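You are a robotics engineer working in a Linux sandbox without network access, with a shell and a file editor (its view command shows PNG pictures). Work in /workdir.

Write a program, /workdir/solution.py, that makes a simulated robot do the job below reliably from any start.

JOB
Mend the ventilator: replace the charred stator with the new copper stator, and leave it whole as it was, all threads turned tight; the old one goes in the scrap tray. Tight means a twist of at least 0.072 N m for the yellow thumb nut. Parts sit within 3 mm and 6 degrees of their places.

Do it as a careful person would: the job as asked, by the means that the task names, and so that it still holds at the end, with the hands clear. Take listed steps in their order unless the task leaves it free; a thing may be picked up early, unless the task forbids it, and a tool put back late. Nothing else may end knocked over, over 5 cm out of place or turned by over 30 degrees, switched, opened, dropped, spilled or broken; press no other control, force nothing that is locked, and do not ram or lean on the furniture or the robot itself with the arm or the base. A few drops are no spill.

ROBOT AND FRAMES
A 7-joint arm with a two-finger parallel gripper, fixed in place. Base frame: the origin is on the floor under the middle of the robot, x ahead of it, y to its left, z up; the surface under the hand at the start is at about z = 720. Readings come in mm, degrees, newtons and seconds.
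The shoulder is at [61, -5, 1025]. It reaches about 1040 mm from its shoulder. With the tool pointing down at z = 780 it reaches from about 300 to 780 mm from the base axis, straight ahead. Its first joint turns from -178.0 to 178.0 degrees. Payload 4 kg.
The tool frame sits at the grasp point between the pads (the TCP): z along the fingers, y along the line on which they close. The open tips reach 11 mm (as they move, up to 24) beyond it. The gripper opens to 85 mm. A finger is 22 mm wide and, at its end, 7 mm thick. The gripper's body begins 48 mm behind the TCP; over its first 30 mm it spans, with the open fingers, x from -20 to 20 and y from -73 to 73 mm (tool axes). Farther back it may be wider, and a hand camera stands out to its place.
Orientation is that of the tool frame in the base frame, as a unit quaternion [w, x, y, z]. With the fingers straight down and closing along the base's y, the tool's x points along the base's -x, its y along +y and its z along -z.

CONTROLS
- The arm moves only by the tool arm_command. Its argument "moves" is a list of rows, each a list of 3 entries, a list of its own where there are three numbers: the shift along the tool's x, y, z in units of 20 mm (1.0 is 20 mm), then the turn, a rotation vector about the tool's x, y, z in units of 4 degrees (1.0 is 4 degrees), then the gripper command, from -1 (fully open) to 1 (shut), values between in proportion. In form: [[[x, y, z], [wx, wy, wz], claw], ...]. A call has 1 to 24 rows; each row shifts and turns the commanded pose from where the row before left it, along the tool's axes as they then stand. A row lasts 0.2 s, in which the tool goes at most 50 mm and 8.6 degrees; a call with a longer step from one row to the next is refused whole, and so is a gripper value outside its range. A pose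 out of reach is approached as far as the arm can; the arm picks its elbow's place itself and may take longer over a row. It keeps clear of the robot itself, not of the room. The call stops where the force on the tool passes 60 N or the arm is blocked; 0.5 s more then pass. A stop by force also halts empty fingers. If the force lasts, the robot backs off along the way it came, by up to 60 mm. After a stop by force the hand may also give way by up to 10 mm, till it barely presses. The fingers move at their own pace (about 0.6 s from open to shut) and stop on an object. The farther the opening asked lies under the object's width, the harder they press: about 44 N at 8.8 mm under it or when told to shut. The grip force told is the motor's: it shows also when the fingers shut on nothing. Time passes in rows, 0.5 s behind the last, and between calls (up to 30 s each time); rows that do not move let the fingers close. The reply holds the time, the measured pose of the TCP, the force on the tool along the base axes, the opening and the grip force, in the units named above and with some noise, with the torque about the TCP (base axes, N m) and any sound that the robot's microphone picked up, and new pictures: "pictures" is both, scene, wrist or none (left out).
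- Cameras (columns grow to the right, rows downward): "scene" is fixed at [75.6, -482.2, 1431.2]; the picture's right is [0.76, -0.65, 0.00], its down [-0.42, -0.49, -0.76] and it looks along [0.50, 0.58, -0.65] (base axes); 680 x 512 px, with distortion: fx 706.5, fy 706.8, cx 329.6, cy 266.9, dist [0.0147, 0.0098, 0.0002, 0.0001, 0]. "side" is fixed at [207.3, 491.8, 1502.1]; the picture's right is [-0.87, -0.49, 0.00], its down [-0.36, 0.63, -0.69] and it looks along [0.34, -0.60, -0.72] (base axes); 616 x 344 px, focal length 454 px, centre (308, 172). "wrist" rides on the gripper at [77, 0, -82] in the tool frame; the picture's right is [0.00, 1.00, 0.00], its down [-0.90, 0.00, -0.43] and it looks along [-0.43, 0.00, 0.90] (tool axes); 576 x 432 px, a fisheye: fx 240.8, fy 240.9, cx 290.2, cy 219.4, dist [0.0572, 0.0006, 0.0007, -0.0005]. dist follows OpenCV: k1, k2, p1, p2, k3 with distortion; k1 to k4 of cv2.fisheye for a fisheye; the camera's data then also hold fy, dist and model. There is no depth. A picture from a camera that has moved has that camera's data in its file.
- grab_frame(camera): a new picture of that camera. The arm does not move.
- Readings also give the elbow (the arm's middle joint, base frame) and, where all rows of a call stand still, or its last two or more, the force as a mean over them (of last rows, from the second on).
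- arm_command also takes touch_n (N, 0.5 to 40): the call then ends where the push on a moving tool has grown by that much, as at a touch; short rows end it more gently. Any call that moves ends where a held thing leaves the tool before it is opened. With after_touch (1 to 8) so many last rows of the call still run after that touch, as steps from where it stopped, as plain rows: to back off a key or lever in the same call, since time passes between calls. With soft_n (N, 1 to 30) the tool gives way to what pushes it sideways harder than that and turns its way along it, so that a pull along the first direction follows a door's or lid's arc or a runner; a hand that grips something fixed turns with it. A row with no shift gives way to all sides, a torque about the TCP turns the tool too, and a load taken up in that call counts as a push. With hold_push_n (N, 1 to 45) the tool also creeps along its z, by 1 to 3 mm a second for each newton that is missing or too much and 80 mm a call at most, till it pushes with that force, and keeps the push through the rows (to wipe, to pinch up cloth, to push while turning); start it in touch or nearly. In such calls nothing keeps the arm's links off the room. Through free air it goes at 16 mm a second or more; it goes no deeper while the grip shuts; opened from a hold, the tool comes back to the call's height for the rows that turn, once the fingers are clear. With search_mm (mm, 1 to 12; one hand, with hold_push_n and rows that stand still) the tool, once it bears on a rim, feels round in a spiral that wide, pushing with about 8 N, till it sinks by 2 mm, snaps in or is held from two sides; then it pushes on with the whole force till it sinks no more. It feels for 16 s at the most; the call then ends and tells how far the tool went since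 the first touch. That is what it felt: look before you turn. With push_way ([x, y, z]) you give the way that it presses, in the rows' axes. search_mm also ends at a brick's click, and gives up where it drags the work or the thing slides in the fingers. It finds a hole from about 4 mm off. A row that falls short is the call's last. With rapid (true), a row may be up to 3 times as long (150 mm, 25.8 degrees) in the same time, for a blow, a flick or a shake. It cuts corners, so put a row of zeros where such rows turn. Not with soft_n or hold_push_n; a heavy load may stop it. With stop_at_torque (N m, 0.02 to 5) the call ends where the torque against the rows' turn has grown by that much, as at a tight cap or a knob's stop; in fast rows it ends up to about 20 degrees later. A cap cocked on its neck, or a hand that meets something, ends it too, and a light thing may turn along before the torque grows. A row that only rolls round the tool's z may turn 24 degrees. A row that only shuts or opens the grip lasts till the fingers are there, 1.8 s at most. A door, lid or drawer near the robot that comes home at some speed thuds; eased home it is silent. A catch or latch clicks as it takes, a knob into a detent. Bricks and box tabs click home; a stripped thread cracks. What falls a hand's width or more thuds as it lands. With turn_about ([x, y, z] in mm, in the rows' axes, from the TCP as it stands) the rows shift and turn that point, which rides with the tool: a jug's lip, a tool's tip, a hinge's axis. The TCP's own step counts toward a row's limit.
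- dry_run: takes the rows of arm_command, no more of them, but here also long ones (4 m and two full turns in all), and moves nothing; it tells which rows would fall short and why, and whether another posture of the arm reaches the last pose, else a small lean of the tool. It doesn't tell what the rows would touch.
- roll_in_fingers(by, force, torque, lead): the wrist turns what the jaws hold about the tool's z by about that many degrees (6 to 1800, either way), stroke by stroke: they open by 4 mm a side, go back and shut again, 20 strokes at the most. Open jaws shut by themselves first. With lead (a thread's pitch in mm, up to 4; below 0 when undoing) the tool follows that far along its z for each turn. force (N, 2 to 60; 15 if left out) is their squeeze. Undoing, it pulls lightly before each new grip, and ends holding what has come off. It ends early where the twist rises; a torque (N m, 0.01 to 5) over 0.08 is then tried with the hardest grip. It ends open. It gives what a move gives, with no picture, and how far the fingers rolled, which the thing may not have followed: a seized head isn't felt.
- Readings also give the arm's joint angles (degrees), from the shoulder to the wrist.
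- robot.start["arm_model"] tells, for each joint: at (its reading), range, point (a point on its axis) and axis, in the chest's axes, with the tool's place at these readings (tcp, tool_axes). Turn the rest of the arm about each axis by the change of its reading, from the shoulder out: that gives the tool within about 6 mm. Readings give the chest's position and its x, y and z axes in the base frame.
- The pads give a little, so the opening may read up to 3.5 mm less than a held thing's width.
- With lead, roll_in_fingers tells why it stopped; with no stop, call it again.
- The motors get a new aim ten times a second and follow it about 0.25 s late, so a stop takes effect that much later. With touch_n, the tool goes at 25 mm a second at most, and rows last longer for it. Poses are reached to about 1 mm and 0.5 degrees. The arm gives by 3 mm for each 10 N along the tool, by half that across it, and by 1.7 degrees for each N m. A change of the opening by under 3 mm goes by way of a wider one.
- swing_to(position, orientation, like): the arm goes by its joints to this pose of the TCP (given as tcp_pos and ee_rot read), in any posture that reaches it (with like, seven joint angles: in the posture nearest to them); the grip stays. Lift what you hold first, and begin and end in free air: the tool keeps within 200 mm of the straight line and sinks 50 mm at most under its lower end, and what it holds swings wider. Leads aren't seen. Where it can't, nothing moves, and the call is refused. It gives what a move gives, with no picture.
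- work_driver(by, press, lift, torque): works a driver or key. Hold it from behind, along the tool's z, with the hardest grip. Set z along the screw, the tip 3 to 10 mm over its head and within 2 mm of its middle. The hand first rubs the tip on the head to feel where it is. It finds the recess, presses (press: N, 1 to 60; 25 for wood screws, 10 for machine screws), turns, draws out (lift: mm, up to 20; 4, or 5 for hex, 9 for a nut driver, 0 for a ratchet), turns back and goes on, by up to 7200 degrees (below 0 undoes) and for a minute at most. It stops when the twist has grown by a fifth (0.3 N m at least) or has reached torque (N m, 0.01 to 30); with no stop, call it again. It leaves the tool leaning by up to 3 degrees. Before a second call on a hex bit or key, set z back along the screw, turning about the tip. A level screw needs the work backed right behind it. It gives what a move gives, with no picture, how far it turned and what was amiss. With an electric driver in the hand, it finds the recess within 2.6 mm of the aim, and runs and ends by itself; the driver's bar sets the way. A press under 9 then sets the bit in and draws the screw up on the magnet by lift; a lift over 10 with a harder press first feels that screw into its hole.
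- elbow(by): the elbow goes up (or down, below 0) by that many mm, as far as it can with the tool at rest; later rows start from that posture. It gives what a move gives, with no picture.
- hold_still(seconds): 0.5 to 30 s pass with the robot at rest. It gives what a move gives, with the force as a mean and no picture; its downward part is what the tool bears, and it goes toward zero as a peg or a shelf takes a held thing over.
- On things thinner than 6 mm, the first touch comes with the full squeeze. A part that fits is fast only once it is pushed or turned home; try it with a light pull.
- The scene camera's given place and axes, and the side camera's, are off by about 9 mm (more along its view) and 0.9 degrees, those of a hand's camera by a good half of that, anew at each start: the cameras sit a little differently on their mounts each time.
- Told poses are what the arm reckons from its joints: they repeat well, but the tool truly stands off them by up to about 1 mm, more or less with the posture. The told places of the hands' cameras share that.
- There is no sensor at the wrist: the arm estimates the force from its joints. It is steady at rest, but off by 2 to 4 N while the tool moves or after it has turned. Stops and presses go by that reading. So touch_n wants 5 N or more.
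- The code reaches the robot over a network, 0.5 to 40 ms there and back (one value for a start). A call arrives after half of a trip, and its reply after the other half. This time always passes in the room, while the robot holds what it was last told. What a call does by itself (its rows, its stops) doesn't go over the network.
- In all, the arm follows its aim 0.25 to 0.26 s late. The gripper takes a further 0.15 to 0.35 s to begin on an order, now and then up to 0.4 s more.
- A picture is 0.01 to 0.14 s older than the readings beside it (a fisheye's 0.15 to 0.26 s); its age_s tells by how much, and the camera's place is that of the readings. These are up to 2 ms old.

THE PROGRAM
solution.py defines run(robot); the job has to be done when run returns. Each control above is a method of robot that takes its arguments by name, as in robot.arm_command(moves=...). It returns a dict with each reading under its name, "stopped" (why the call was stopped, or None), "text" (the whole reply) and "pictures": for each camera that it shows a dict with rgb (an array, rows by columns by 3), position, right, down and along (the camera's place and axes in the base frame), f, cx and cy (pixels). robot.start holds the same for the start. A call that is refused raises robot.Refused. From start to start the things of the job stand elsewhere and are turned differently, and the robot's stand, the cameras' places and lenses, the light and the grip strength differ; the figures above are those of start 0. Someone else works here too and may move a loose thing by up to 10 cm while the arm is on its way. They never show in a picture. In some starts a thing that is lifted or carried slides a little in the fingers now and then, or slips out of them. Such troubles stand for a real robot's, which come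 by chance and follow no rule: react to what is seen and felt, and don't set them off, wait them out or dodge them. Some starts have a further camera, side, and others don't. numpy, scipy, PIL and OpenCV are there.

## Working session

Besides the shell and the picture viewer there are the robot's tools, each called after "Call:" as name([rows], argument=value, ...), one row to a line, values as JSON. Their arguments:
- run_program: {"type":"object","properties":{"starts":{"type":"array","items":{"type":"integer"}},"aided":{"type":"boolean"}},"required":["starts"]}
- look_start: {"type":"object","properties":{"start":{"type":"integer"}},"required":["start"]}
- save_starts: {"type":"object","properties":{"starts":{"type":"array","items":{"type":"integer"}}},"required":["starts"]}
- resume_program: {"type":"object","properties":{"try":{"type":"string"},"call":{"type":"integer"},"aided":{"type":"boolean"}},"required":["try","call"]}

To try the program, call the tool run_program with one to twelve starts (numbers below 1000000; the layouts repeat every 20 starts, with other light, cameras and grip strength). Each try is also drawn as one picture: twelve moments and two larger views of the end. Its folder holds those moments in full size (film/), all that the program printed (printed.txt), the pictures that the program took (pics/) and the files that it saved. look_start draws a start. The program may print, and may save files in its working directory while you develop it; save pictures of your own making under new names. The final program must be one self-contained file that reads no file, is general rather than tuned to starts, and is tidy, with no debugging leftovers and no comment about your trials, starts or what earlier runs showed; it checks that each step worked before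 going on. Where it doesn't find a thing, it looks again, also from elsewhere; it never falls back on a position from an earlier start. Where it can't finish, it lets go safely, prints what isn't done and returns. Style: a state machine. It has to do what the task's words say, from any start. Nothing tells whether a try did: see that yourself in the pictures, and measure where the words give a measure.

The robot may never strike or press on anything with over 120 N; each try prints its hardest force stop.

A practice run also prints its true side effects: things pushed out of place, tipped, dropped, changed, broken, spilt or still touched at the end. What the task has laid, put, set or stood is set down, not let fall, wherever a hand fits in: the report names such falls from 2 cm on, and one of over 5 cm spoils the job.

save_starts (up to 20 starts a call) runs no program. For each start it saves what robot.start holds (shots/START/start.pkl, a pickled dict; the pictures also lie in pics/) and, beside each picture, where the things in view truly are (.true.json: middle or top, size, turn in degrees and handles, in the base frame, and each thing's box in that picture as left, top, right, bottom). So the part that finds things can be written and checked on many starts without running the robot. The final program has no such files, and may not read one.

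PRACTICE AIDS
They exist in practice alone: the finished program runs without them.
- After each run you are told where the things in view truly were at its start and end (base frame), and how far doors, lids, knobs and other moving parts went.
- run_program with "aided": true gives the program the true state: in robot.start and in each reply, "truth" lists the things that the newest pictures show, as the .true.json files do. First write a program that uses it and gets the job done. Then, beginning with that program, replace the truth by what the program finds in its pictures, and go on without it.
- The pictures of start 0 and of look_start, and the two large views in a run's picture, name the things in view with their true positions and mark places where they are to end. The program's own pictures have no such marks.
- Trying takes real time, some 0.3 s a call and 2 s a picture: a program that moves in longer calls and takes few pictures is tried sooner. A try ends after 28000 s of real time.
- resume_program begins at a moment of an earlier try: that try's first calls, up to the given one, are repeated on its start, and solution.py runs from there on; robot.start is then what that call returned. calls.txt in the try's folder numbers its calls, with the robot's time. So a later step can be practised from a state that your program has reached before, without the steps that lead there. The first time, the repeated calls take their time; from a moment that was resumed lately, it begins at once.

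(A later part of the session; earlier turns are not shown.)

View /workdir/v/a.png

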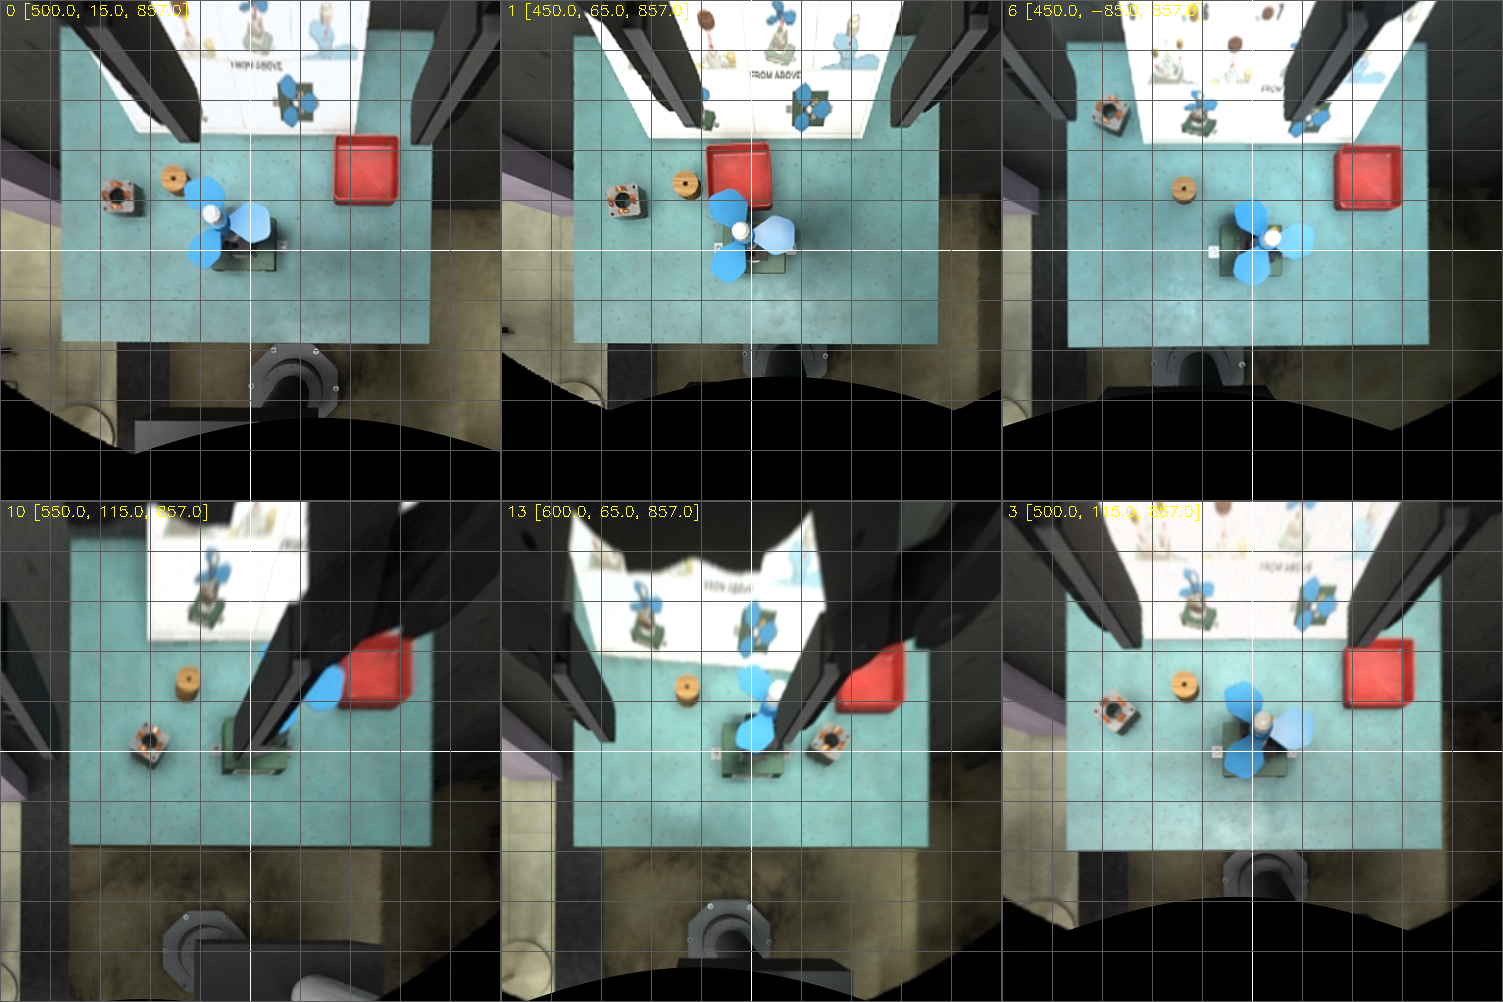

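Call:
run_program(starts=[1,3,4,7,10,13,14,18], aided=true)

```text
start 1: the program ran to its end; ended at 115 s after 90 calls; force stops 0; side effects: none; picture: runs/015_start1/film.png
truly, at the start (base frame, mm): copper stator middle [534.0, 306.0, 739.0], turned -83.0 degrees; small rotor middle [450.0, 65.0, 799.0], turned -90.0 degrees; bearing bridge middle [450.0, 65.0, 801.0], turned -90.0 degrees; brown oil collar middle [450.0, 65.0, 818.0], turned -90.0 degrees; blue impeller middle [450.0, 54.0, 835.0], turned -90.0 degrees; yellow thumb nut middle [427.0, 88.0, 799.0], turned -90.0 degrees; white nose cap middle [450.0, 65.0, 857.0], turned -90.0 degrees; charred stator middle [450.0, 65.0, 777.0], turned -90.0 degrees; scrap top [582.0, 93.0, 724.0], turned 93.0 degrees; scrap tray middle [582.0, 93.0, 734.0], turned 93.0 degrees; rotor rest middle [570.0, 195.0, 731.0], turned -90.0 degrees; ventilator leaflet middle [764.0, 65.0, 853.0], turned -90.0 degrees
truly, at the end (base frame, mm): copper stator middle [534.0, 306.0, 739.0], turned -83.0 degrees; small rotor middle [450.0, 65.0, 799.0], turned -88.0 degrees; bearing bridge middle [450.0, 65.0, 801.0], turned -90.0 degrees; brown oil collar middle [340.0, 15.0, 724.0], turned -90.0 degrees; blue impeller middle [411.0, -137.0, 731.0], turned -89.0 degrees; yellow thumb nut middle [473.0, 42.0, 799.0], turned -90.0 degrees; yellow thumb nut middle [427.0, 88.0, 799.0], turned -90.0 degrees; white nose cap middle [307.0, -84.0, 730.0], turned -91.0 degrees; charred stator middle [450.0, 65.0, 777.0], turned -90.0 degrees; scrap top [582.0, 93.0, 724.0], turned 93.0 degrees; scrap tray middle [582.0, 93.0, 734.0], turned 93.0 degrees; rotor rest middle [570.0, 195.0, 731.0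], turned -90.0 degrees; ventilator leaflet middle [764.0, 65.0, 853.0], turned -90.0 degrees
 [340.0, 15.0, 724.0] t 83.1
go     t=84 p=[339.0, 16.0, 899.4] yaw=135.0 F=[0.7, 0.5, -1.3] T=[-0.13, -0.02, 0.03] w=40.1 gf=0.1 j7=-54.3
go     t=87 p=[449.6, 214.2, 949.6] yaw=179.9 F=[0.1, 0.8, 2.0] T=[-0.08, 0.08, 0.14] w=85.2 gf=0.1 j7=-45.2
   REL copper [ 83.9 -91.4 210.6] -83.0 0 w 85.2 abs [534.0, 306.0, 739.0] t 88.2
go     t=90 p=[533.7, 306.0, 849.1] yaw=179.9 F=[0.4, 0.0, -0.6] T=[-0.04, 0.12, 0.14] w=85.2 gf=0.0 j7=-50.6
   REL copper [  0.2  -0.4 110.4] -83.0 0 w 85.2 abs [534.0, 306.0, 739.0] t 90.7
go     t=92 p=[533.3, 306.2, 799.5] yaw=-173.0 F=[-0.2, 1.3, 0.0] T=[-0.21, -0.05, 0.14] w=85.2 gf=0.1 j7=-45.8
go     t=93 p=[533.8, 306.6, 751.2] yaw=-173.0 F=[0.2, 1.0, -1.1] T=[-0.04, 0.04, 0.15] w=85.2 gf=0.1 j7=-46.9
grip   t=95 p=[533.9, 305.7, 751.1] yaw=-173.0 F=[0.4, 0.5, -0.7] T=[-0.12, 0.06, 0.15] w=58.1 gf=31.6 j7=-46.9
   REL copper [ 0.1 -0.2 12.1] -83.0 0 w 58.1 abs [534.0, 306.0, 739.0] t 95.5
go     t=97 p=[533.5, 305.9, 799.9] yaw=-173.0 F=[1.4, 0.1, -4.3] T=[-0.06, 0.36, -0.05] w=58.1 gf=32.0 j7=-46.0
   REL copper [ 0.5  0.2 12.5] -83.0 0 w 58.1 abs [534.0, 306.0, 787.0] t 97.8
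go     t=99 p=[533.1, 306.7, 919.4] yaw=-172.9 F=[0.0, 1.1, -4.2] T=[-0.13, 0.0, 0.1] w=58.1 gf=31.5 j7=-42.4
   REL copper [-0.2 -0.3 12.2] -83.0 0 w 58.1 abs [533.0, 307.0, 907.0] t 99.7
go     t=102 p=[449.3, 64.5, 919.8] yaw=-180.0 F=[0.0, 0.9, -4.0] T=[-0.1, 0.1, 0.01] w=58.1 gf=31.4 j7=-27.0
   REL copper [ 0.7  0.4 11.7] -90.0 0 w 58.1 abs [450.0, 65.0, 908.0] t 102.5
go     t=105 p=[533.0, 306.6, 919.0] yaw=-173.0 F=[0.2, 0.6, -5.0] T=[-0.08, 0.09, 0.16] w=58.1 gf=32.1 j7=-42.4
   REL copper [ 0.6  0.3 12. ] -83.0 0 w 58.1 abs [534.0, 306.0, 907.0] t 105.3
go     t=107 p=[533.6, 306.5, 774.1] yaw=-173.0 F=[1.1, 0.2, -2.4] T=[-0.01, 0.15, 0.16] w=58.1 gf=31.4 j7=-46.7
   REL copper [ 0.7 -0.2 11.9] -83.0 0 w 58.1 abs [534.0, 306.0, 762.0] t 107.3
go     t=109 p=[534.6, 305.9, 759.7] yaw=-173.0 F=[0.0, -1.3, -3.1] T=[0.21, -0.13, 0.04] w=58.1 gf=32.0 j7=-46.8 STOP=stopped in row 7: the force on the tool changed by as much as was asked; the commanded pose now lies on the row's line, as far along as the tool got
grip   t=111 p=[534.6, 305.8, 759.7] yaw=-173.0 F=[0.0, -0.5, -1.2] T=[-0.02, -0.02, 0.05] w=85.2 gf=0.1 j7=-46.8
go     t=112 p=[533.9, 305.4, 900.1] yaw=-173.0 F=[-0.7, 0.4, -1.8] T=[-0.1, -0.08, 0.04] w=85.2 gf=0.1 j7=-42.6
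go     t=115 p=[420.1, -35.2, 950.7] yaw=-180.0 F=[-0.1, 1.1, -1.0] T=[-0.21, -0.02, 0.05] w=85.2 gf=0.1 j7=-6.3

start 3: the program ran to its end; ended at 116 s after 90 calls; force stops 0; side effects: none; picture: runs/015_start3/film.png
truly, at the start (base frame, mm): copper stator middle [568.0, 369.0, 739.0], turned 47.0 degrees; small rotor middle [500.0, 115.0, 799.0], turned -90.0 degrees; bearing bridge middle [500.0, 115.0, 801.0], turned -90.0 degrees; brown oil collar middle [500.0, 115.0, 818.0], turned -90.0 degrees; blue impeller middle [500.0, 104.0, 835.0], turned -90.0 degrees; yellow thumb nut middle [523.0, 92.0, 799.0], turned -90.0 degrees; yellow thumb nut middle [477.0, 138.0, 799.0], turned -90.0 degrees; white nose cap middle [500.0, 115.0, 857.0], turned -90.0 degrees; charred stator middle [500.0, 115.0, 777.0], turned -90.0 degrees; scrap top [640.0, -115.0, 724.0], turned -90.0 degrees; rotor rest middle [620.0, 245.0, 731.0], turned -90.0 degrees; ventilator leaflet middle [814.0, 115.0, 853.0], turned -90.0 degrees; scrap tray middle [640.0, -115.0, 734.0], turned -90.0 degrees
truly, at the end (base frame, mm): copper stator middle [568.0, 369.0, 739.0], turned 47.0 degrees; small rotor middle [500.0, 115.0, 799.0], turned -92.0 degrees; bearing bridge middle [500.0, 115.0, 801.0], turned -90.0 degrees; brown oil collar middle [500.0, 115.0, 818.0], turned -90.0 degrees; blue impeller middle [499.0, 104.0, 834.0], turned -94.0 degrees; yellow thumb nut middle [523.0, 92.0, 799.0], turned -90.0 degrees; yellow thumb nut middle [477.0, 138.0, 799.0], turned -90.0 degrees; white nose cap middle [390.0, 6.0, 730.0], turned -90.0 degrees; charred stator middle [500.0, 115.0, 777.0], turned -90.0 degrees; scrap top [640.0, -115.0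, 724.0], turned -90.0 degrees; scrap tray middle [640.0, -115.0, 734.0], turned -90.0 degrees; rotor rest middle [620.0, 245.0, 731.0], turned -90.0 degrees; ventilator leaflet middle [814.0, 115.0, 853.0], turned -90.0 degrees
0.0 0 w 40.0 abs [500.0, 115.0, 818.0] t 84.4
go     t=86 p=[390.3, 65.1, 899.7] yaw=135.1 F=[-0.3, -2.1, -0.1] T=[0.17, 0.0, 0.06] w=40.0 gf=0.0 j7=-58.7
go     t=87 p=[499.6, 265.3, 950.0] yaw=179.9 F=[2.7, -1.9, -0.8] T=[0.11, 0.33, 0.18] w=84.8 gf=0.0 j7=-40.0
   REL copper [  68.7 -104.3  210.7] 47.0 0 w 84.8 abs [568.0, 369.0, 739.0] t 88.0
go     t=90 p=[567.9, 368.6, 849.7] yaw=179.9 F=[0.0, -1.9, -1.3] T=[0.23, 0.09, 0.16] w=84.8 gf=0.1 j7=-43.6
   REL copper [  0.3  -0.5 110.9] 47.0 0 w 84.8 abs [568.0, 369.0, 739.0] t 90.4
go     t=93 p=[568.0, 368.7, 799.9] yaw=137.0 F=[1.1, -0.2, -1.0] T=[-0.09, 0.17, 0.11] w=84.8 gf=0.0 j7=-81.6
go     t=94 p=[568.1, 369.2, 751.7] yaw=137.0 F=[0.7, -3.3, -0.9] T=[0.26, 0.0, 0.22] w=84.8 gf=0.1 j7=-82.4
grip   t=95 p=[568.3, 368.8, 752.2] yaw=137.0 F=[1.4, -1.2, -1.5] T=[0.04, 0.19, 0.26] w=57.9 gf=40.0 j7=-82.4
   REL copper [-0.4  0.1 13.2] 47.0 0 w 57.9 abs [568.0, 369.0, 739.0] t 96.0
go     t=98 p=[567.8, 368.8, 800.7] yaw=137.0 F=[1.2, -1.3, -3.8] T=[0.17, 0.12, 0.12] w=57.9 gf=40.7 j7=-82.1
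   REL copper [-0.7  0.4 12.9] 47.0 0 w 57.9 abs [567.0, 369.0, 787.0] t 98.3
go     t=99 p=[566.9, 368.7, 919.4] yaw=137.0 F=[1.1, -2.2, -6.3] T=[0.16, 0.14, 0.18] w=57.9 gf=40.8 j7=-81.2
   REL copper [-0.5  0.1 12.8] 47.0 0 w 57.9 abs [567.0, 369.0, 907.0] t 100.1
go     t=102 p=[499.0, 115.3, 921.0] yaw=180.0 F=[1.9, -1.8, -4.5] T=[0.11, 0.37, 0.13] w=57.9 gf=40.3 j7=-23.7
   REL copper [-0.4 -0.1 13.1] 90.0 0 w 57.9 abs [499.0, 115.0, 907.0] t 102.8
go     t=105 p=[567.6, 369.3, 918.7] yaw=136.9 F=[1.7, -1.9, -5.4] T=[0.18, 0.26, 0.15] w=57.9 gf=40.6 j7=-81.5
   REL copper [-1.  -0.2 13.4] 47.0 0 w 57.9 abs [567.0, 370.0, 906.0] t 105.4
go     t=107 p=[569.0, 369.4, 776.0] yaw=137.0 F=[0.1, -1.6, -3.9] T=[-0.05, 0.01, 0.04] w=57.9 gf=41.0 j7=-81.8
   REL copper [-0.3  0.  13. ] 47.0 0 w 57.9 abs [568.0, 369.0, 762.0] t 107.5
go     t=110 p=[568.3, 368.5, 752.2] yaw=137.0 F=[1.2, -2.3, -2.7] T=[0.24, 0.07, 0.02] w=57.9 gf=40.1 j7=-81.7 STOP=stopped in row 10: the force on the tool changed by as much as was asked; the commanded pose now lies on the row's line, as far along as the tool got
grip   t=112 p=[568.3, 368.5, 752.4] yaw=137.0 F=[0.6, 0.0, 0.0] T=[-0.1, 0.01, -0.07] w=85.1 gf=0.0 j7=-81.7
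go     t=113 p=[566.9, 369.0, 899.7] yaw=137.0 F=[1.9, -1.5, -0.7] T=[0.2, 0.27, -0.03] w=85.1 gf=0.0 j7=-80.9
go     t=116 p=[468.9, 15.4, 949.9] yaw=-179.9 F=[2.7, -2.4, -0.9] T=[0.32, 0.42, 0.14] w=85.1 gf=0.1 j7=-8.3

start 4: the program ran to its end; ended at 115 s after 90 calls; force stops 0; side effects: none; picture: runs/015_start4/film.png
truly, at the start (base frame, mm): copper stator middle [559.0, 292.0, 739.0], turned 173.0 degrees; small rotor middle [450.0, 65.0, 799.0], turned -90.0 degrees; bearing bridge middle [450.0, 65.0, 801.0], turned -90.0 degrees; brown oil collar middle [450.0, 65.0, 818.0], turned -90.0 degrees; blue impeller middle [450.0, 54.0, 835.0], turned -90.0 degrees; yellow thumb nut middle [473.0, 42.0, 799.0], turned -90.0 degrees; yellow thumb nut middle [427.0, 88.0, 799.0], turned -90.0 degrees; white nose cap middle [450.0, 65.0, 857.0], turned -90.0 degrees; charred stator middle [450.0, 65.0, 777.0], turned -90.0 degrees; scrap top [590.0, -165.0, 724.0], turned -90.0 degrees; rotor rest middle [570.0, 195.0, 731.0], turned -90.0 degrees
truly, at the end (base frame, mm): copper stator middle [559.0, 292.0, 739.0], turned 173.0 degrees; small rotor middle [450.0, 65.0, 799.0], turned -90.0 degrees; bearing bridge middle [450.0, 65.0, 801.0], turned -90.0 degrees; brown oil collar middle [340.0, 16.0, 724.0], turned -90.0 degrees; blue impeller middle [410.0, -135.0, 731.0], turned -90.0 degrees; yellow thumb nut middle [473.0, 42.0, 799.0], turned -90.0 degrees; yellow thumb nut middle [427.0, 88.0, 799.0], turned -90.0 degrees; white nose cap middle [340.0, -45.0, 730.0], turned -90.0 degrees; charred stator middle [450.0, 65.0, 777.0], turned -90.0 degrees; scrap top [590.0, -165.0, 724.0], turned -90.0 degrees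; scrap tray middle [590.0, -165.0, 734.0], turned -90.0 degrees; rotor rest middle [570.0, 195.0, 731.0], turned -90.0 degrees; ventilator leaflet middle [764.0, 65.0, 853.0], turned -90.0 degrees
6 abs [340.0, 16.0, 724.0] t 83.1
go     t=84 p=[339.8, 14.6, 899.8] yaw=134.8 F=[0.4, -1.2, -2.1] T=[0.28, 0.03, -0.14] w=39.6 gf=0.1 j7=-54.4
go     t=86 p=[449.4, 215.1, 950.1] yaw=-179.9 F=[0.3, -0.4, -1.9] T=[0.17, -0.07, 0.17] w=84.8 gf=0.1 j7=-44.8
   REL copper [109.3 -78.  211.5] 173.0 0 w 84.8 abs [559.0, 292.0, 739.0] t 86.7
go     t=89 p=[558.7, 291.8, 850.2] yaw=179.8 F=[0.9, -2.0, -2.8] T=[0.53, 0.1, 0.05] w=84.8 gf=0.0 j7=-47.2
   REL copper [  0.2  -0.4 111.4] 173.0 0 w 84.8 abs [559.0, 292.0, 739.0] t 89.4
go     t=91 p=[558.7, 292.1, 800.5] yaw=173.3 F=[1.3, -1.5, -3.0] T=[0.33, 0.06, 0.11] w=84.8 gf=0.1 j7=-53.8
go     t=92 p=[558.7, 292.1, 751.8] yaw=173.3 F=[1.7, -0.8, -2.5] T=[0.21, 0.24, 0.05] w=84.8 gf=0.0 j7=-54.6
grip   t=94 p=[558.6, 292.3, 752.1] yaw=173.3 F=[1.2, 0.2, -1.6] T=[0.16, 0.2, -0.01] w=58.0 gf=40.9 j7=-54.7
   REL copper [ 0.4  0.2 13.1] 173.0 0 w 58.0 abs [559.0, 292.0, 739.0] t 94.2
go     t=96 p=[558.5, 291.9, 800.8] yaw=173.3 F=[0.3, -2.0, -4.8] T=[0.41, -0.12, -0.12] w=58.0 gf=41.6 j7=-54.0
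   REL copper [ 0.5  0.  13.1] 173.0 0 w 58.0 abs [559.0, 292.0, 787.0] t 96.4
go     t=98 p=[558.2, 291.4, 920.8] yaw=173.2 F=[1.3, -0.5, -6.4] T=[0.3, 0.14, -0.02] w=58.0 gf=41.7 j7=-51.2
   REL copper [ 0.8  0.4 13.6] 173.0 0 w 58.0 abs [559.0, 291.0, 907.0] t 98.4
go     t=100 p=[449.0, 64.9, 919.7] yaw=-179.7 F=[1.3, 1.8, -5.4] T=[-0.11, 0.33, -0.1] w=58.0 gf=41.2 j7=-25.9
   REL copper [-0.4  0.1 13.2] -180.0 0 w 58.0 abs [449.0, 64.0, 907.0] t 101.1
go     t=103 p=[558.7, 291.8, 919.8] yaw=173.2 F=[0.3, -0.2, -6.5] T=[0.18, -0.09, 0.01] w=58.0 gf=41.6 j7=-50.6
   REL copper [ 0.4  0.4 13.5] 173.0 0 w 58.0 abs [558.0, 291.0, 907.0] t 103.9
go     t=105 p=[558.1, 292.0, 775.1] yaw=173.2 F=[1.7, -1.0, -7.7] T=[0.41, 0.29, 0.07] w=58.0 gf=42.2 j7=-54.8
   REL copper [-0.  -0.  13.2] 173.0 0 w 58.0 abs [558.0, 292.0, 762.0] t 106.1
go     t=109 p=[558.4, 292.2, 752.4] yaw=173.2 F=[-0.4, -1.7, 1.9] T=[0.23, -0.22, -0.07] w=58.0 gf=41.5 j7=-55.2 STOP=stopped in row 10: the force on the tool changed by as much as was asked; the commanded pose now lies on the row's line, as far along as the tool got
grip   t=110 p=[558.4, 292.1, 752.5] yaw=173.2 F=[-0.9, -1.6, 3.3] T=[0.32, -0.32, -0.1] w=85.2 gf=0.0 j7=-55.1
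go     t=112 p=[557.9, 292.4, 899.3] yaw=173.2 F=[1.2, 2.5, 1.2] T=[-0.46, 0.1, -0.17] w=85.2 gf=0.0 j7=-51.4
go     t=115 p=[419.5, -34.7, 949.4] yaw=179.7 F=[-1.7, 0.2, -0.8] T=[-0.1, -0.42, -0.17] w=85.2 gf=0.0 j7=-6.4

start 7: the program ran to its end; ended at 115 s after 90 calls; force stops 0; side effects: none; picture: runs/015_start7/film.png
truly, at the start (base frame, mm): copper stator middle [610.0, 260.0, 739.0], turned -132.0 degrees; small rotor middle [450.0, 15.0, 799.0], turned -90.0 degrees; bearing bridge middle [450.0, 15.0, 801.0], turned -90.0 degrees; brown oil collar middle [450.0, 15.0, 818.0], turned -90.0 degrees; blue impeller middle [450.0, 4.0, 835.0], turned -90.0 degrees; yellow thumb nut middle [473.0, -8.0, 799.0], turned -90.0 degrees; yellow thumb nut middle [427.0, 38.0, 799.0], turned -90.0 degrees; white nose cap middle [450.0, 15.0, 857.0], turned -90.0 degrees; charred stator middle [450.0, 15.0, 777.0], turned -90.0 degrees; scrap top [590.0, -215.0, 724.0], turned -90.0 degrees; rotor rest middle [570.0, 145.0, 731.0], turned -90.0 degrees
truly, at the end (base frame, mm): copper stator middle [609.0, 260.0, 739.0], turned -132.0 degrees; small rotor middle [450.0, 15.0, 799.0], turned -90.0 degrees; bearing bridge middle [450.0, 15.0, 801.0], turned -90.0 degrees; brown oil collar middle [340.0, -35.0, 724.0], turned -90.0 degrees; blue impeller middle [410.0, -186.0, 731.0], turned -90.0 degrees; yellow thumb nut middle [473.0, -8.0, 799.0], turned -90.0 degrees; yellow thumb nut middle [427.0, 38.0, 799.0], turned -90.0 degrees; white nose cap middle [340.0, -95.0, 730.0], turned -90.0 degrees; charred stator middle [450.0, 15.0, 777.0], turned -90.0 degrees; scrap top [590.0, -215.0, 724.0], turned -90.0 degrees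; scrap tray middle [590.0, -215.0, 734.0], turned -90.0 degrees; rotor rest middle [570.0, 145.0, 731.0], turned -90.0 degrees; ventilator leaflet middle [764.0, 15.0, 853.0], turned -90.0 degrees
82 p=[339.5, -34.5, 900.2] yaw=134.9 F=[-0.8, -0.1, 0.4] T=[-0.18, -0.11, -0.17] w=40.0 gf=0.1 j7=-42.6
go     t=84 p=[450.2, 164.0, 949.2] yaw=180.0 F=[-0.7, -1.3, 1.7] T=[-0.14, -0.3, -0.11] w=85.1 gf=0.1 j7=-36.0
   REL copper [160.8 -95.4 209.4] -132.0 0 w 85.1 abs [610.0, 260.0, 739.0] t 85.9
go     t=88 p=[610.1, 259.9, 848.6] yaw=180.0 F=[0.1, -0.9, 0.0] T=[-0.06, 0.04, -0.12] w=85.1 gf=0.0 j7=-38.3
   REL copper [ 1.000e-01 -5.000e-01  1.098e+02] -132.0 0 w 85.1 abs [610.0, 260.0, 739.0] t 88.7
go     t=91 p=[610.5, 259.7, 799.3] yaw=138.1 F=[-1.8, -0.7, -0.3] T=[-0.19, -0.4, -0.15] w=85.1 gf=0.1 j7=-75.0
go     t=92 p=[609.9, 260.0, 751.1] yaw=138.1 F=[-0.2, 0.8, 0.9] T=[-0.42, -0.01, 0.01] w=85.1 gf=0.1 j7=-75.2
grip   t=94 p=[609.9, 259.8, 751.2] yaw=138.1 F=[-0.5, 0.0, 1.1] T=[-0.14, -0.07, -0.03] w=58.0 gf=31.0 j7=-75.2
   REL copper [-0.  -0.2 12.3] -132.0 0 w 58.0 abs [610.0, 260.0, 739.0] t 94.5
go     t=96 p=[610.3, 259.6, 799.4] yaw=138.2 F=[0.0, -0.4, -4.9] T=[-0.24, -0.04, -0.1] w=58.0 gf=31.3 j7=-75.3
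   REL copper [-0.7  0.6 12.6] -132.0 0 w 58.0 abs [609.0, 260.0, 787.0] t 96.7
go     t=98 p=[610.3, 259.9, 919.0] yaw=138.2 F=[-1.1, -0.6, -5.5] T=[-0.1, -0.41, -0.14] w=58.0 gf=30.6 j7=-73.3
   REL copper [-0.5  0.2 12.1] -132.0 0 w 58.0 abs [610.0, 260.0, 907.0] t 98.7
go     t=101 p=[450.4, 14.8, 919.3] yaw=-179.9 F=[1.4, -0.9, -5.2] T=[0.08, -0.02, -0.04] w=58.0 gf=30.9 j7=-15.8
   REL copper [-1.3 -0.2 12.2] -90.0 0 w 58.0 abs [449.0, 15.0, 907.0] t 101.7
go     t=104 p=[610.4, 260.5, 919.4] yaw=138.2 F=[-0.3, 0.9, -2.1] T=[-0.4, -0.13, -0.16] w=58.0 gf=30.4 j7=-73.3
   REL copper [-0.1  0.4 12.6] -132.0 0 w 58.0 abs [610.0, 260.0, 907.0] t 104.8
go     t=106 p=[610.7, 259.9, 775.8] yaw=138.2 F=[-1.7, -0.3, -1.9] T=[-0.22, -0.3, 0.0] w=58.0 gf=30.9 j7=-75.3
   REL copper [-0.2 -0.1 11.7] -132.0 0 w 58.0 abs [610.0, 260.0, 763.0] t 106.8
go     t=109 p=[609.9, 259.6, 751.3] yaw=138.2 F=[-2.4, 0.5, -2.5] T=[-0.16, -0.09, -0.04] w=58.0 gf=30.7 j7=-75.3 STOP=stopped in row 10: the force on the tool changed by as much as was asked; the commanded pose now lies on the row's line, as far along as the tool got
grip   t=111 p=[610.0, 259.6, 751.4] yaw=138.2 F=[-1.9, -1.3, 0.2] T=[0.18, -0.08, 0.04] w=85.1 gf=0.0 j7=-75.3
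go     t=112 p=[610.4, 260.3, 900.8] yaw=138.2 F=[-0.4, -0.1, -1.3] T=[-0.17, -0.09, 0.05] w=85.1 gf=0.1 j7=-73.0
go     t=115 p=[419.5, -84.0, 950.6] yaw=179.7 F=[-1.9, 1.6, 1.2] T=[-0.24, -0.4, -0.13] w=85.1 gf=0.1 j7=3.9

start 10: the program ran to its end; ended at 116 s after 90 calls; force stops 0; side effects: none; picture: runs/015_start10/film.png
truly, at the start (base frame, mm): copper stator middle [542.0, 319.0, 739.0], turned 148.0 degrees; small rotor middle [550.0, 115.0, 799.0], turned -90.0 degrees; bearing bridge middle [550.0, 115.0, 801.0], turned -90.0 degrees; brown oil collar middle [550.0, 115.0, 818.0], turned -90.0 degrees; blue impeller middle [550.0, 104.0, 835.0], turned -90.0 degrees; yellow thumb nut middle [573.0, 92.0, 799.0], turned -90.0 degrees; yellow thumb nut middle [527.0, 138.0, 799.0], turned -90.0 degrees; white nose cap middle [550.0, 115.0, 857.0], turned -90.0 degrees; charred stator middle [550.0, 115.0, 777.0], turned -90.0 degrees; scrap top [690.0, -115.0, 724.0], turned -90.0 degrees
truly, at the end (base frame, mm): copper stator middle [542.0, 319.0, 739.0], turned 148.0 degrees; small rotor middle [550.0, 115.0, 799.0], turned -91.0 degrees; bearing bridge middle [550.0, 115.0, 801.0], turned -90.0 degrees; brown oil collar middle [440.0, 65.0, 724.0], turned -90.0 degrees; blue impeller middle [510.0, -85.0, 731.0], turned -90.0 degrees; yellow thumb nut middle [573.0, 92.0, 799.0], turned -90.0 degrees; yellow thumb nut middle [527.0, 138.0, 799.0], turned -90.0 degrees; white nose cap middle [439.0, 4.0, 730.0], turned -90.0 degrees; charred stator middle [550.0, 115.0, 777.0], turned -90.0 degrees; scrap top [690.0, -115.0, 724.0], turned -90.0 degrees; scrap tray middle [690.0, -115.0, 734.0], turned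 -90.0 degrees; rotor rest middle [670.0, 245.0, 731.0], turned -90.0 degrees; ventilator leaflet middle [864.0, 115.0, 853.0], turned -90.0 degrees
 39.6 abs [440.0, 65.0, 724.0] t 82.4
go     t=84 p=[439.8, 65.6, 900.2] yaw=135.1 F=[0.6, -0.2, 0.8] T=[0.07, 0.21, -0.15] w=39.6 gf=0.0 j7=-57.8
go     t=86 p=[551.0, 264.5, 950.8] yaw=179.7 F=[-0.2, 0.5, 1.2] T=[-0.09, 0.01, 0.08] w=85.0 gf=0.1 j7=-37.0
   REL copper [ -8.4 -53.9 211.7] 148.0 0 w 85.0 abs [542.0, 319.0, 739.0] t 87.4
go     t=89 p=[543.1, 318.5, 850.3] yaw=179.7 F=[-0.8, -1.3, 0.1] T=[0.0, -0.15, 0.16] w=85.0 gf=0.1 j7=-43.0
   REL copper [ -0.8  -0.3 111.5] 148.0 0 w 85.0 abs [542.0, 319.0, 739.0] t 89.7
go     t=92 p=[542.8, 318.7, 800.1] yaw=147.8 F=[1.4, 0.3, 0.2] T=[-0.06, 0.17, 0.06] w=85.0 gf=0.0 j7=-70.3
go     t=92 p=[542.8, 318.9, 752.8] yaw=148.0 F=[-0.3, 0.2, 0.1] T=[-0.14, -0.04, 0.06] w=85.0 gf=0.1 j7=-71.4
grip   t=94 p=[543.0, 319.0, 752.1] yaw=148.0 F=[0.4, 1.0, -0.6] T=[-0.21, 0.0, 0.01] w=58.0 gf=42.3 j7=-71.4
   REL copper [-0.9  0.5 13.1] 148.0 0 w 58.0 abs [542.0, 319.0, 739.0] t 95.0
go     t=96 p=[542.2, 318.9, 800.4] yaw=148.0 F=[-0.8, -0.2, -3.7] T=[-0.03, -0.09, -0.1] w=58.0 gf=41.9 j7=-70.8
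   REL copper [-0.5  0.3 13.4] 148.0 0 w 58.0 abs [542.0, 319.0, 787.0] t 97.2
go     t=98 p=[542.2, 319.5, 919.3] yaw=148.0 F=[-0.7, -0.5, -5.3] T=[-0.09, -0.1, -0.11] w=58.0 gf=42.3 j7=-69.4
   REL copper [-0.8  0.  12.6] 148.0 0 w 58.0 abs [542.0, 320.0, 907.0] t 99.0
go     t=101 p=[550.5, 114.7, 919.9] yaw=179.8 F=[0.0, -0.5, -4.0] T=[0.08, -0.05, 0.01] w=58.0 gf=42.6 j7=-22.3
   REL copper [-0.5  0.1 12.9] 180.0 0 w 58.0 abs [550.0, 115.0, 907.0] t 101.7
go     t=104 p=[542.3, 318.9, 920.3] yaw=148.0 F=[-0.3, -0.6, -4.3] T=[0.1, -0.1, 0.1] w=58.0 gf=43.4 j7=-70.1
   REL copper [-0.1  0.1 12.9] 148.0 0 w 58.0 abs [542.0, 319.0, 907.0] t 104.3
go     t=106 p=[543.4, 319.7, 775.9] yaw=148.1 F=[-0.7, -0.3, -4.5] T=[0.03, -0.14, -0.06] w=58.0 gf=42.4 j7=-70.9
   REL copper [-1.  -0.1 13.4] 148.0 0 w 58.0 abs [542.0, 320.0, 762.0] t 106.3
go     t=109 p=[542.9, 318.9, 752.1] yaw=148.1 F=[0.4, -1.0, -1.4] T=[0.05, 0.04, 0.05] w=58.0 gf=42.6 j7=-70.9 STOP=stopped in row 10: the force on the tool changed by as much as was asked; the commanded pose now lies on the row's line, as far along as the tool got
grip   t=110 p=[543.0, 318.9, 752.2] yaw=148.1 F=[0.6, -0.5, 1.6] T=[0.05, 0.01, -0.03] w=85.3 gf=0.0 j7=-70.9
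go     t=112 p=[542.7, 318.7, 899.4] yaw=148.1 F=[0.2, -0.5, 1.8] T=[0.09, 0.06, 0.04] w=85.3 gf=0.1 j7=-69.2
go     t=116 p=[518.7, 15.0, 948.8] yaw=179.7 F=[0.7, 0.4, 0.2] T=[0.0, 0.14, -0.02] w=85.3 gf=0.1 j7=-9.1

start 13: the program ran to its end; ended at 115 s after 90 calls; force stops 0; side effects: none; picture: runs/015_start13/film.png
truly, at the start (base frame, mm): copper stator middle [608.0, -81.0, 739.0], turned -122.0 degrees; small rotor middle [600.0, 65.0, 799.0], turned -90.0 degrees; bearing bridge middle [600.0, 65.0, 801.0], turned -90.0 degrees; blue impeller middle [600.0, 54.0, 835.0], turned -90.0 degrees; white nose cap middle [600.0, 65.0, 857.0], turned -90.0 degrees; charred stator middle [600.0, 65.0, 777.0], turned -90.0 degrees; scrap top [740.0, -165.0, 724.0], turned -90.0 degrees; rotor rest middle [720.0, 195.0, 731.0], turned -90.0 degrees
truly, at the end (base frame, mm): copper stator middle [605.0, -75.0, 739.0], turned -122.0 degrees; small rotor middle [600.0, 65.0, 799.0], turned -90.0 degrees; bearing bridge middle [600.0, 65.0, 801.0], turned -90.0 degrees; brown oil collar middle [490.0, 14.0, 724.0], turned -90.0 degrees; blue impeller middle [538.0, -153.0, 731.0], turned -120.0 degrees; yellow thumb nut middle [623.0, 42.0, 799.0], turned -90.0 degrees; yellow thumb nut middle [577.0, 88.0, 799.0], turned -90.0 degrees; white nose cap middle [490.0, -46.0, 730.0], turned -90.0 degrees; charred stator middle [600.0, 65.0, 777.0], turned -90.0 degrees; scrap top [740.0, -165.0, 724.0], turned -90.0 degrees; scrap tray middle [740.0, -165.0, 734.0], turned -90.0 degrees; rotor rest middle [720.0, 195.0, 731.0], turned -90.0 degrees; ventilator leaflet middle [880.0, 161.0, 853.0], turned -95.0 degrees
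 abs [490.0, 14.0, 724.0] t 81.4
go     t=83 p=[489.2, 14.0, 900.3] yaw=135.2 F=[0.7, 0.4, -0.9] T=[-0.06, 0.03, -0.03] w=40.0 gf=0.0 j7=-41.9
go     t=84 p=[599.2, 215.0, 950.7] yaw=-179.8 F=[0.0, 0.1, 1.2] T=[0.14, 0.14, 0.05] w=84.8 gf=0.1 j7=-22.8
   REL copper [  9.  295.2 211.8] -122.0 0 w 84.8 abs [608.0, -81.0, 739.0] t 85.2
go     t=88 p=[606.8, -81.1, 850.2] yaw=-180.0 F=[0.8, 0.6, 0.4] T=[-0.15, 0.11, 0.0] w=84.8 gf=0.1 j7=7.2
   REL copper [  1.   -0.2 111.3] -122.0 0 w 84.8 abs [608.0, -81.0, 739.0] t 88.5
go     t=90 p=[607.2, -82.1, 800.4] yaw=148.0 F=[-0.4, 0.7, 1.4] T=[-0.13, 0.06, 0.01] w=84.8 gf=0.1 j7=-19.0
go     t=91 p=[607.7, -84.7, 759.4] yaw=147.8 F=[-3.0, -2.2, 12.4] T=[-0.5, 0.33, -0.09] w=86.1 gf=3.9 j7=-19.2
grip   t=97 p=[613.7, -84.3, 776.2] yaw=147.7 F=[-1.9, -0.3, 37.2] T=[-0.64, 0.93, 0.04] w=51.8 gf=34.8 j7=-20.1
   REL copper [-4.4 -3.4 35.1] -123.0 6 w 51.8 abs [612.0, -80.0, 741.0] t 97.7
go     t=99 p=[607.4, -81.0, 799.8] yaw=148.1 F=[0.5, 0.4, 0.0] T=[-0.01, 0.09, -0.08] w=0.0 gf=26.1 j7=-19.0
   REL copper [-2.8  9.9 60.9] -119.0 0 w 0.0 abs [600.0, -88.0, 739.0] t 100.0
go     t=102 p=[606.4, -81.0, 919.3] yaw=148.0 F=[-0.3, 1.1, 0.3] T=[-0.19, -0.14, 0.02] w=0.0 gf=26.3 j7=-19.9
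   REL copper [ -2.3   9.5 181.7] -119.0 0 w 0.0 abs [600.0, -88.0, 739.0] t 103.3
go     t=105 p=[599.2, 64.7, 920.3] yaw=-179.9 F=[0.9, -1.2, 1.5] T=[0.08, 0.0, -0.06] w=0.0 gf=26.2 j7=-7.4
   REL copper [  0.8 153.3 180.8] -119.0 0 w 0.0 abs [600.0, -88.0, 739.0] t 105.5
go     t=107 p=[606.5, -81.8, 920.2] yaw=148.0 F=[-0.6, 0.1, 1.3] T=[0.01, -0.15, 0.03] w=0.0 gf=25.6 j7=-19.5
   REL copper [ -2.3   9.9 180.7] -119.0 0 w 0.0 abs [600.0, -88.0, 739.0] t 107.5
go     t=109 p=[608.3, -81.4, 775.9] yaw=148.1 F=[0.2, -0.4, 1.2] T=[0.05, -0.08, 0.0] w=0.0 gf=26.3 j7=-18.4
   REL copper [-3.1 10.  36.9] -119.0 0 w 0.0 abs [600.0, -88.0, 739.0] t 109.6
go     t=111 p=[607.7, -81.2, 775.7] yaw=148.1 F=[-0.4, 0.2, 0.3] T=[-0.01, -0.05, 0.0] w=0.0 gf=25.9 j7=-18.3 STOP=stopped in row 3: the force on the tool changed by as much as was asked; the commanded pose now lies on the row's line, as far along as the tool got
grip   t=112 p=[607.5, -81.3, 775.8] yaw=148.1 F=[-0.6, 0.1, -1.4] T=[0.1, -0.21, -0.07] w=85.1 gf=0.0 j7=-18.4
go     t=114 p=[606.3, -81.0, 900.3] yaw=148.1 F=[-0.3, 0.2, -0.6] T=[-0.08, -0.18, 0.05] w=85.1 gf=0.1 j7=-19.4
go     t=115 p=[569.8, -34.8, 950.0] yaw=179.9 F=[0.4, -0.4, -0.4] T=[0.02, 0.01, 0.05] w=85.1 gf=0.1 j7=3.3

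start 14: the program ran to its end; ended at 111 s after 90 calls; force stops 0; side effects: none; picture: runs/015_start14/film.png
truly, at the start (base frame, mm): copper stator middle [377.0, 140.0, 739.0], turned -147.0 degrees; small rotor middle [450.0, 15.0, 799.0], turned -90.0 degrees; bearing bridge middle [450.0, 15.0, 801.0], turned -90.0 degrees; blue impeller middle [450.0, 4.0, 835.0], turned -90.0 degrees; white nose cap middle [450.0, 15.0, 857.0], turned -90.0 degrees; charred stator middle [450.0, 15.0, 777.0], turned -90.0 degrees; scrap top [590.0, -215.0, 724.0], turned -90.0 degrees; rotor rest middle [570.0, 145.0, 731.0], turned -90.0 degrees
truly, at the end (base frame, mm): copper stator middle [377.0, 140.0, 739.0], turned -147.0 degrees; small rotor middle [450.0, 15.0, 799.0], turned -90.0 degrees; bearing bridge middle [450.0, 15.0, 801.0], turned -90.0 degrees; brown oil collar middle [340.0, -35.0, 724.0], turned -90.0 degrees; blue impeller middle [410.0, -186.0, 731.0], turned -90.0 degrees; yellow thumb nut middle [473.0, -8.0, 799.0], turned -90.0 degrees; yellow thumb nut middle [427.0, 38.0, 799.0], turned -90.0 degrees; white nose cap middle [340.0, -96.0, 730.0], turned -90.0 degrees; charred stator middle [450.0, 15.0, 777.0], turned -90.0 degrees; scrap top [590.0, -215.0, 724.0], turned -90.0 degrees; scrap tray middle [590.0, -215.0, 734.0], turned -90.0 degrees; rotor rest middle [570.0, 145.0, 731.0], turned -90.0 degrees; ventilator leaflet middle [754.0, 84.0, 853.0], turned -88.0 degrees
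] t 81.4
go     t=82 p=[339.2, -34.4, 899.6] yaw=135.0 F=[-0.8, -0.4, 0.2] T=[0.05, -0.08, -0.04] w=40.0 gf=0.1 j7=-42.1
go     t=84 p=[449.5, 166.4, 949.0] yaw=-179.8 F=[-1.6, 0.2, 0.1] T=[-0.06, -0.21, 0.02] w=85.2 gf=0.1 j7=-36.0
   REL copper [-73.9  25.5 209.8] -147.0 0 w 85.2 abs [377.0, 140.0, 739.0] t 85.1
go     t=87 p=[376.5, 140.4, 849.2] yaw=-180.0 F=[-0.3, 0.6, -0.1] T=[-0.14, -0.03, -0.05] w=85.2 gf=0.0 j7=-42.5
   REL copper [1.000e-01 2.000e-01 1.103e+02] -147.0 0 w 85.2 abs [377.0, 140.0, 739.0] t 87.5
go     t=89 p=[377.0, 140.2, 799.3] yaw=-147.1 F=[0.4, 1.6, 2.4] T=[-0.24, 0.04, -0.05] w=85.2 gf=0.0 j7=-22.3
go     t=91 p=[376.7, 139.7, 751.2] yaw=-147.1 F=[0.5, 1.7, -0.1] T=[-0.23, 0.06, 0.07] w=85.2 gf=0.1 j7=-29.4
grip   t=93 p=[377.0, 139.9, 751.4] yaw=-147.1 F=[0.1, 3.3, 0.0] T=[-0.49, -0.05, 0.0] w=58.0 gf=30.3 j7=-29.4
   REL copper [ 0.1 -0.2 12.4] -147.0 0 w 58.0 abs [377.0, 140.0, 739.0] t 93.3
go     t=95 p=[376.5, 139.7, 799.8] yaw=-147.1 F=[0.8, 3.0, -4.7] T=[-0.47, 0.14, 0.0] w=58.0 gf=30.1 j7=-23.3
   REL copper [ 0.4  0.  12.3] -147.0 0 w 58.0 abs [377.0, 140.0, 787.0] t 95.5
go     t=97 p=[376.2, 140.1, 918.9] yaw=-147.1 F=[-0.4, 1.3, -4.4] T=[-0.19, 0.04, 0.08] w=58.0 gf=30.7 j7=-10.0
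   REL copper [ 0.8 -0.3 12.9] -147.0 0 w 58.0 abs [377.0, 141.0, 906.0] t 97.4
go     t=99 p=[449.9, 15.1, 919.2] yaw=179.8 F=[0.7, 2.1, -5.1] T=[-0.39, 0.18, 0.03] w=58.0 gf=30.3 j7=-16.5
   REL copper [ 0.2  0.3 12.6] 180.0 0 w 58.0 abs [450.0, 15.0, 907.0] t 99.6
go     t=101 p=[376.1, 140.5, 918.5] yaw=-147.0 F=[0.7, 0.5, -2.5] T=[-0.04, 0.07, 0.05] w=58.0 gf=31.1 j7=-9.6
   REL copper [ 0.2  0.2 12.5] -147.0 0 w 58.0 abs [377.0, 140.0, 906.0] t 101.8
go     t=103 p=[377.0, 140.2, 774.4] yaw=-147.2 F=[-1.3, -2.4, -4.0] T=[0.3, -0.14, 0.09] w=58.0 gf=30.7 j7=-27.7
   REL copper [ 0.1  0.  14.5] -147.0 0 w 58.0 abs [377.0, 140.0, 760.0] t 103.8
go     t=106 p=[376.8, 139.8, 753.9] yaw=-147.1 F=[2.6, 2.4, -3.1] T=[-0.37, 0.35, -0.04] w=58.0 gf=30.8 j7=-29.8 STOP=stopped in row 9: the force on the tool changed by as much as was asked; the commanded pose now lies on the row's line, as far along as the tool got
grip   t=108 p=[377.1, 140.0, 754.0] yaw=-147.1 F=[1.9, 2.8, 0.3] T=[-0.45, 0.16, -0.09] w=85.2 gf=0.0 j7=-29.7
go     t=109 p=[377.4, 139.6, 900.1] yaw=-147.2 F=[1.6, 3.3, 0.0] T=[-0.48, 0.12, -0.07] w=85.2 gf=0.1 j7=-11.5
go     t=111 p=[420.9, -84.7, 950.5] yaw=-180.0 F=[1.3, 2.4, 1.3] T=[-0.33, 0.08, -0.12] w=85.2 gf=0.0 j7=2.0

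start 18: the program ran to its end; ended at 107 s after 90 calls; force stops 0; side effects: none; picture: runs/015_start18/film.png
truly, at the start (base frame, mm): copper stator middle [459.0, 144.0, 739.0], turned -110.0 degrees; small rotor middle [500.0, -35.0, 799.0], turned -90.0 degrees; bearing bridge middle [500.0, -35.0, 801.0], turned -90.0 degrees; blue impeller middle [500.0, -46.0, 835.0], turned -90.0 degrees; yellow thumb nut middle [477.0, -12.0, 799.0], turned -90.0 degrees; white nose cap middle [500.0, -35.0, 857.0], turned -90.0 degrees; charred stator middle [500.0, -35.0, 777.0], turned -90.0 degrees; scrap top [640.0, -265.0, 724.0], turned -90.0 degrees; scrap tray middle [640.0, -265.0, 734.0], turned -90.0 degrees
truly, at the end (base frame, mm): copper stator middle [459.0, 144.0, 739.0], turned -110.0 degrees; small rotor middle [500.0, -35.0, 799.0], turned -90.0 degrees; bearing bridge middle [500.0, -35.0, 801.0], turned -90.0 degrees; brown oil collar middle [390.0, -84.0, 724.0], turned -90.0 degrees; blue impeller middle [461.0, -236.0, 731.0], turned -90.0 degrees; yellow thumb nut middle [523.0, -58.0, 799.0], turned -90.0 degrees; yellow thumb nut middle [477.0, -12.0, 799.0], turned -90.0 degrees; white nose cap middle [390.0, -146.0, 730.0], turned -90.0 degrees; charred stator middle [500.0, -35.0, 777.0], turned -90.0 degrees; scrap top [640.0, -265.0, 724.0], turned -90.0 degrees; scrap tray middle [640.0, -265.0, 734.0], turned -90.0 degrees; rotor rest middle [620.0, 95.0, 731.0], turned -90.0 degrees; ventilator leaflet middle [794.0, 49.0, 853.0], turned -91.0 degrees
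, -84.0, 724.0] t 74.1
go     t=75 p=[390.4, -84.8, 899.9] yaw=134.7 F=[1.8, -0.2, 1.6] T=[0.05, 0.21, -0.01] w=40.0 gf=0.1 j7=-30.0
go     t=78 p=[500.1, 113.3, 949.4] yaw=-179.9 F=[1.2, -0.9, 0.2] T=[0.25, 0.13, 0.03] w=85.1 gf=0.0 j7=-19.9
   REL copper [-40.  -30.4 210.2] -110.0 0 w 85.1 abs [459.0, 144.0, 739.0] t 79.2
go     t=81 p=[458.7, 143.5, 849.7] yaw=-179.9 F=[2.6, -0.5, 1.6] T=[0.12, 0.37, 0.15] w=85.1 gf=0.1 j7=-27.2
   REL copper [ 1.000e-01 -5.000e-01  1.109e+02] -110.0 0 w 85.1 abs [459.0, 144.0, 739.0] t 81.5
go     t=83 p=[458.8, 142.9, 799.8] yaw=160.1 F=[0.6, 0.5, 1.9] T=[0.03, 0.05, 0.06] w=85.1 gf=0.1 j7=-43.3
go     t=84 p=[458.0, 143.2, 751.4] yaw=160.1 F=[1.3, -1.3, 2.4] T=[0.14, 0.15, 0.16] w=85.1 gf=0.0 j7=-45.0
grip   t=86 p=[458.4, 143.2, 751.6] yaw=160.1 F=[0.1, -0.3, 0.6] T=[0.23, -0.1, 0.16] w=58.0 gf=40.9 j7=-44.8
   REL copper [ 0.3 -0.9 12.6] -110.0 0 w 58.0 abs [459.0, 144.0, 739.0] t 86.8
go     t=88 p=[458.6, 143.1, 799.3] yaw=160.1 F=[1.3, -1.6, -4.5] T=[0.22, 0.18, -0.08] w=58.0 gf=40.9 j7=-44.1
   REL copper [ 0.2 -1.  12.4] -110.0 0 w 58.0 abs [459.0, 144.0, 787.0] t 89.1
go     t=90 p=[459.0, 143.3, 919.4] yaw=160.2 F=[1.0, -0.9, -4.8] T=[0.14, 0.22, -0.04] w=58.0 gf=41.0 j7=-42.2
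   REL copper [ 0.6 -0.9 12.6] -110.0 0 w 58.0 abs [460.0, 144.0, 907.0] t 90.9
go     t=92 p=[500.2, -36.0, 919.2] yaw=-180.0 F=[1.2, 1.6, -3.5] T=[-0.28, 0.14, 0.06] w=58.0 gf=40.7 j7=1.3
   REL copper [ 1.   0.2 12.2] -90.0 0 w 58.0 abs [501.0, -36.0, 907.0] t 93.2
go     t=96 p=[459.5, 142.4, 919.7] yaw=160.3 F=[2.1, -0.8, -3.8] T=[0.21, 0.25, 0.14] w=58.0 gf=41.0 j7=-41.4
   REL copper [ 0.1 -0.5 12.3] -110.0 0 w 58.0 abs [459.0, 144.0, 907.0] t 97.0
go     t=98 p=[458.6, 143.5, 774.9] yaw=160.3 F=[1.7, -0.9, -3.0] T=[0.18, 0.14, 0.04] w=58.0 gf=40.6 j7=-44.1
   REL copper [ 0.3 -0.5 12.3] -110.0 0 w 58.0 abs [459.0, 144.0, 763.0] t 99.1
go     t=102 p=[458.3, 143.7, 751.5] yaw=160.3 F=[-2.9, 1.6, -2.9] T=[-0.19, -0.43, 0.04] w=58.0 gf=40.3 j7=-44.4 STOP=stopped in row 10: the force on the tool changed by as much as was asked; the commanded pose now lies on the row's line, as far along as the tool got
grip   t=103 p=[458.7, 143.8, 751.7] yaw=160.3 F=[-1.8, 1.7, -0.4] T=[-0.3, -0.39, 0.05] w=85.1 gf=0.0 j7=-44.4
go     t=104 p=[459.0, 143.8, 900.3] yaw=159.8 F=[0.9, 1.0, -2.9] T=[-0.09, 0.14, -0.01] w=85.1 gf=0.0 j7=-42.8
go     t=107 p=[467.9, -134.6, 950.8] yaw=179.5 F=[0.4, 1.7, -0.3] T=[-0.16, 0.18, 0.11] w=85.1 gf=0.0 j7=16.0
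```

```bash
cd /workdir; ls runs
```

```text
002_start0
003_start0
004_start0
005_start0
006_start0
007_start0
008_start0
009_start0
010_start0
011_start0
012_start0
013_start0
014_start0
015_start1
015_start10
015_start13
015_start14
015_start18
015_start3
015_start4
015_start7
```

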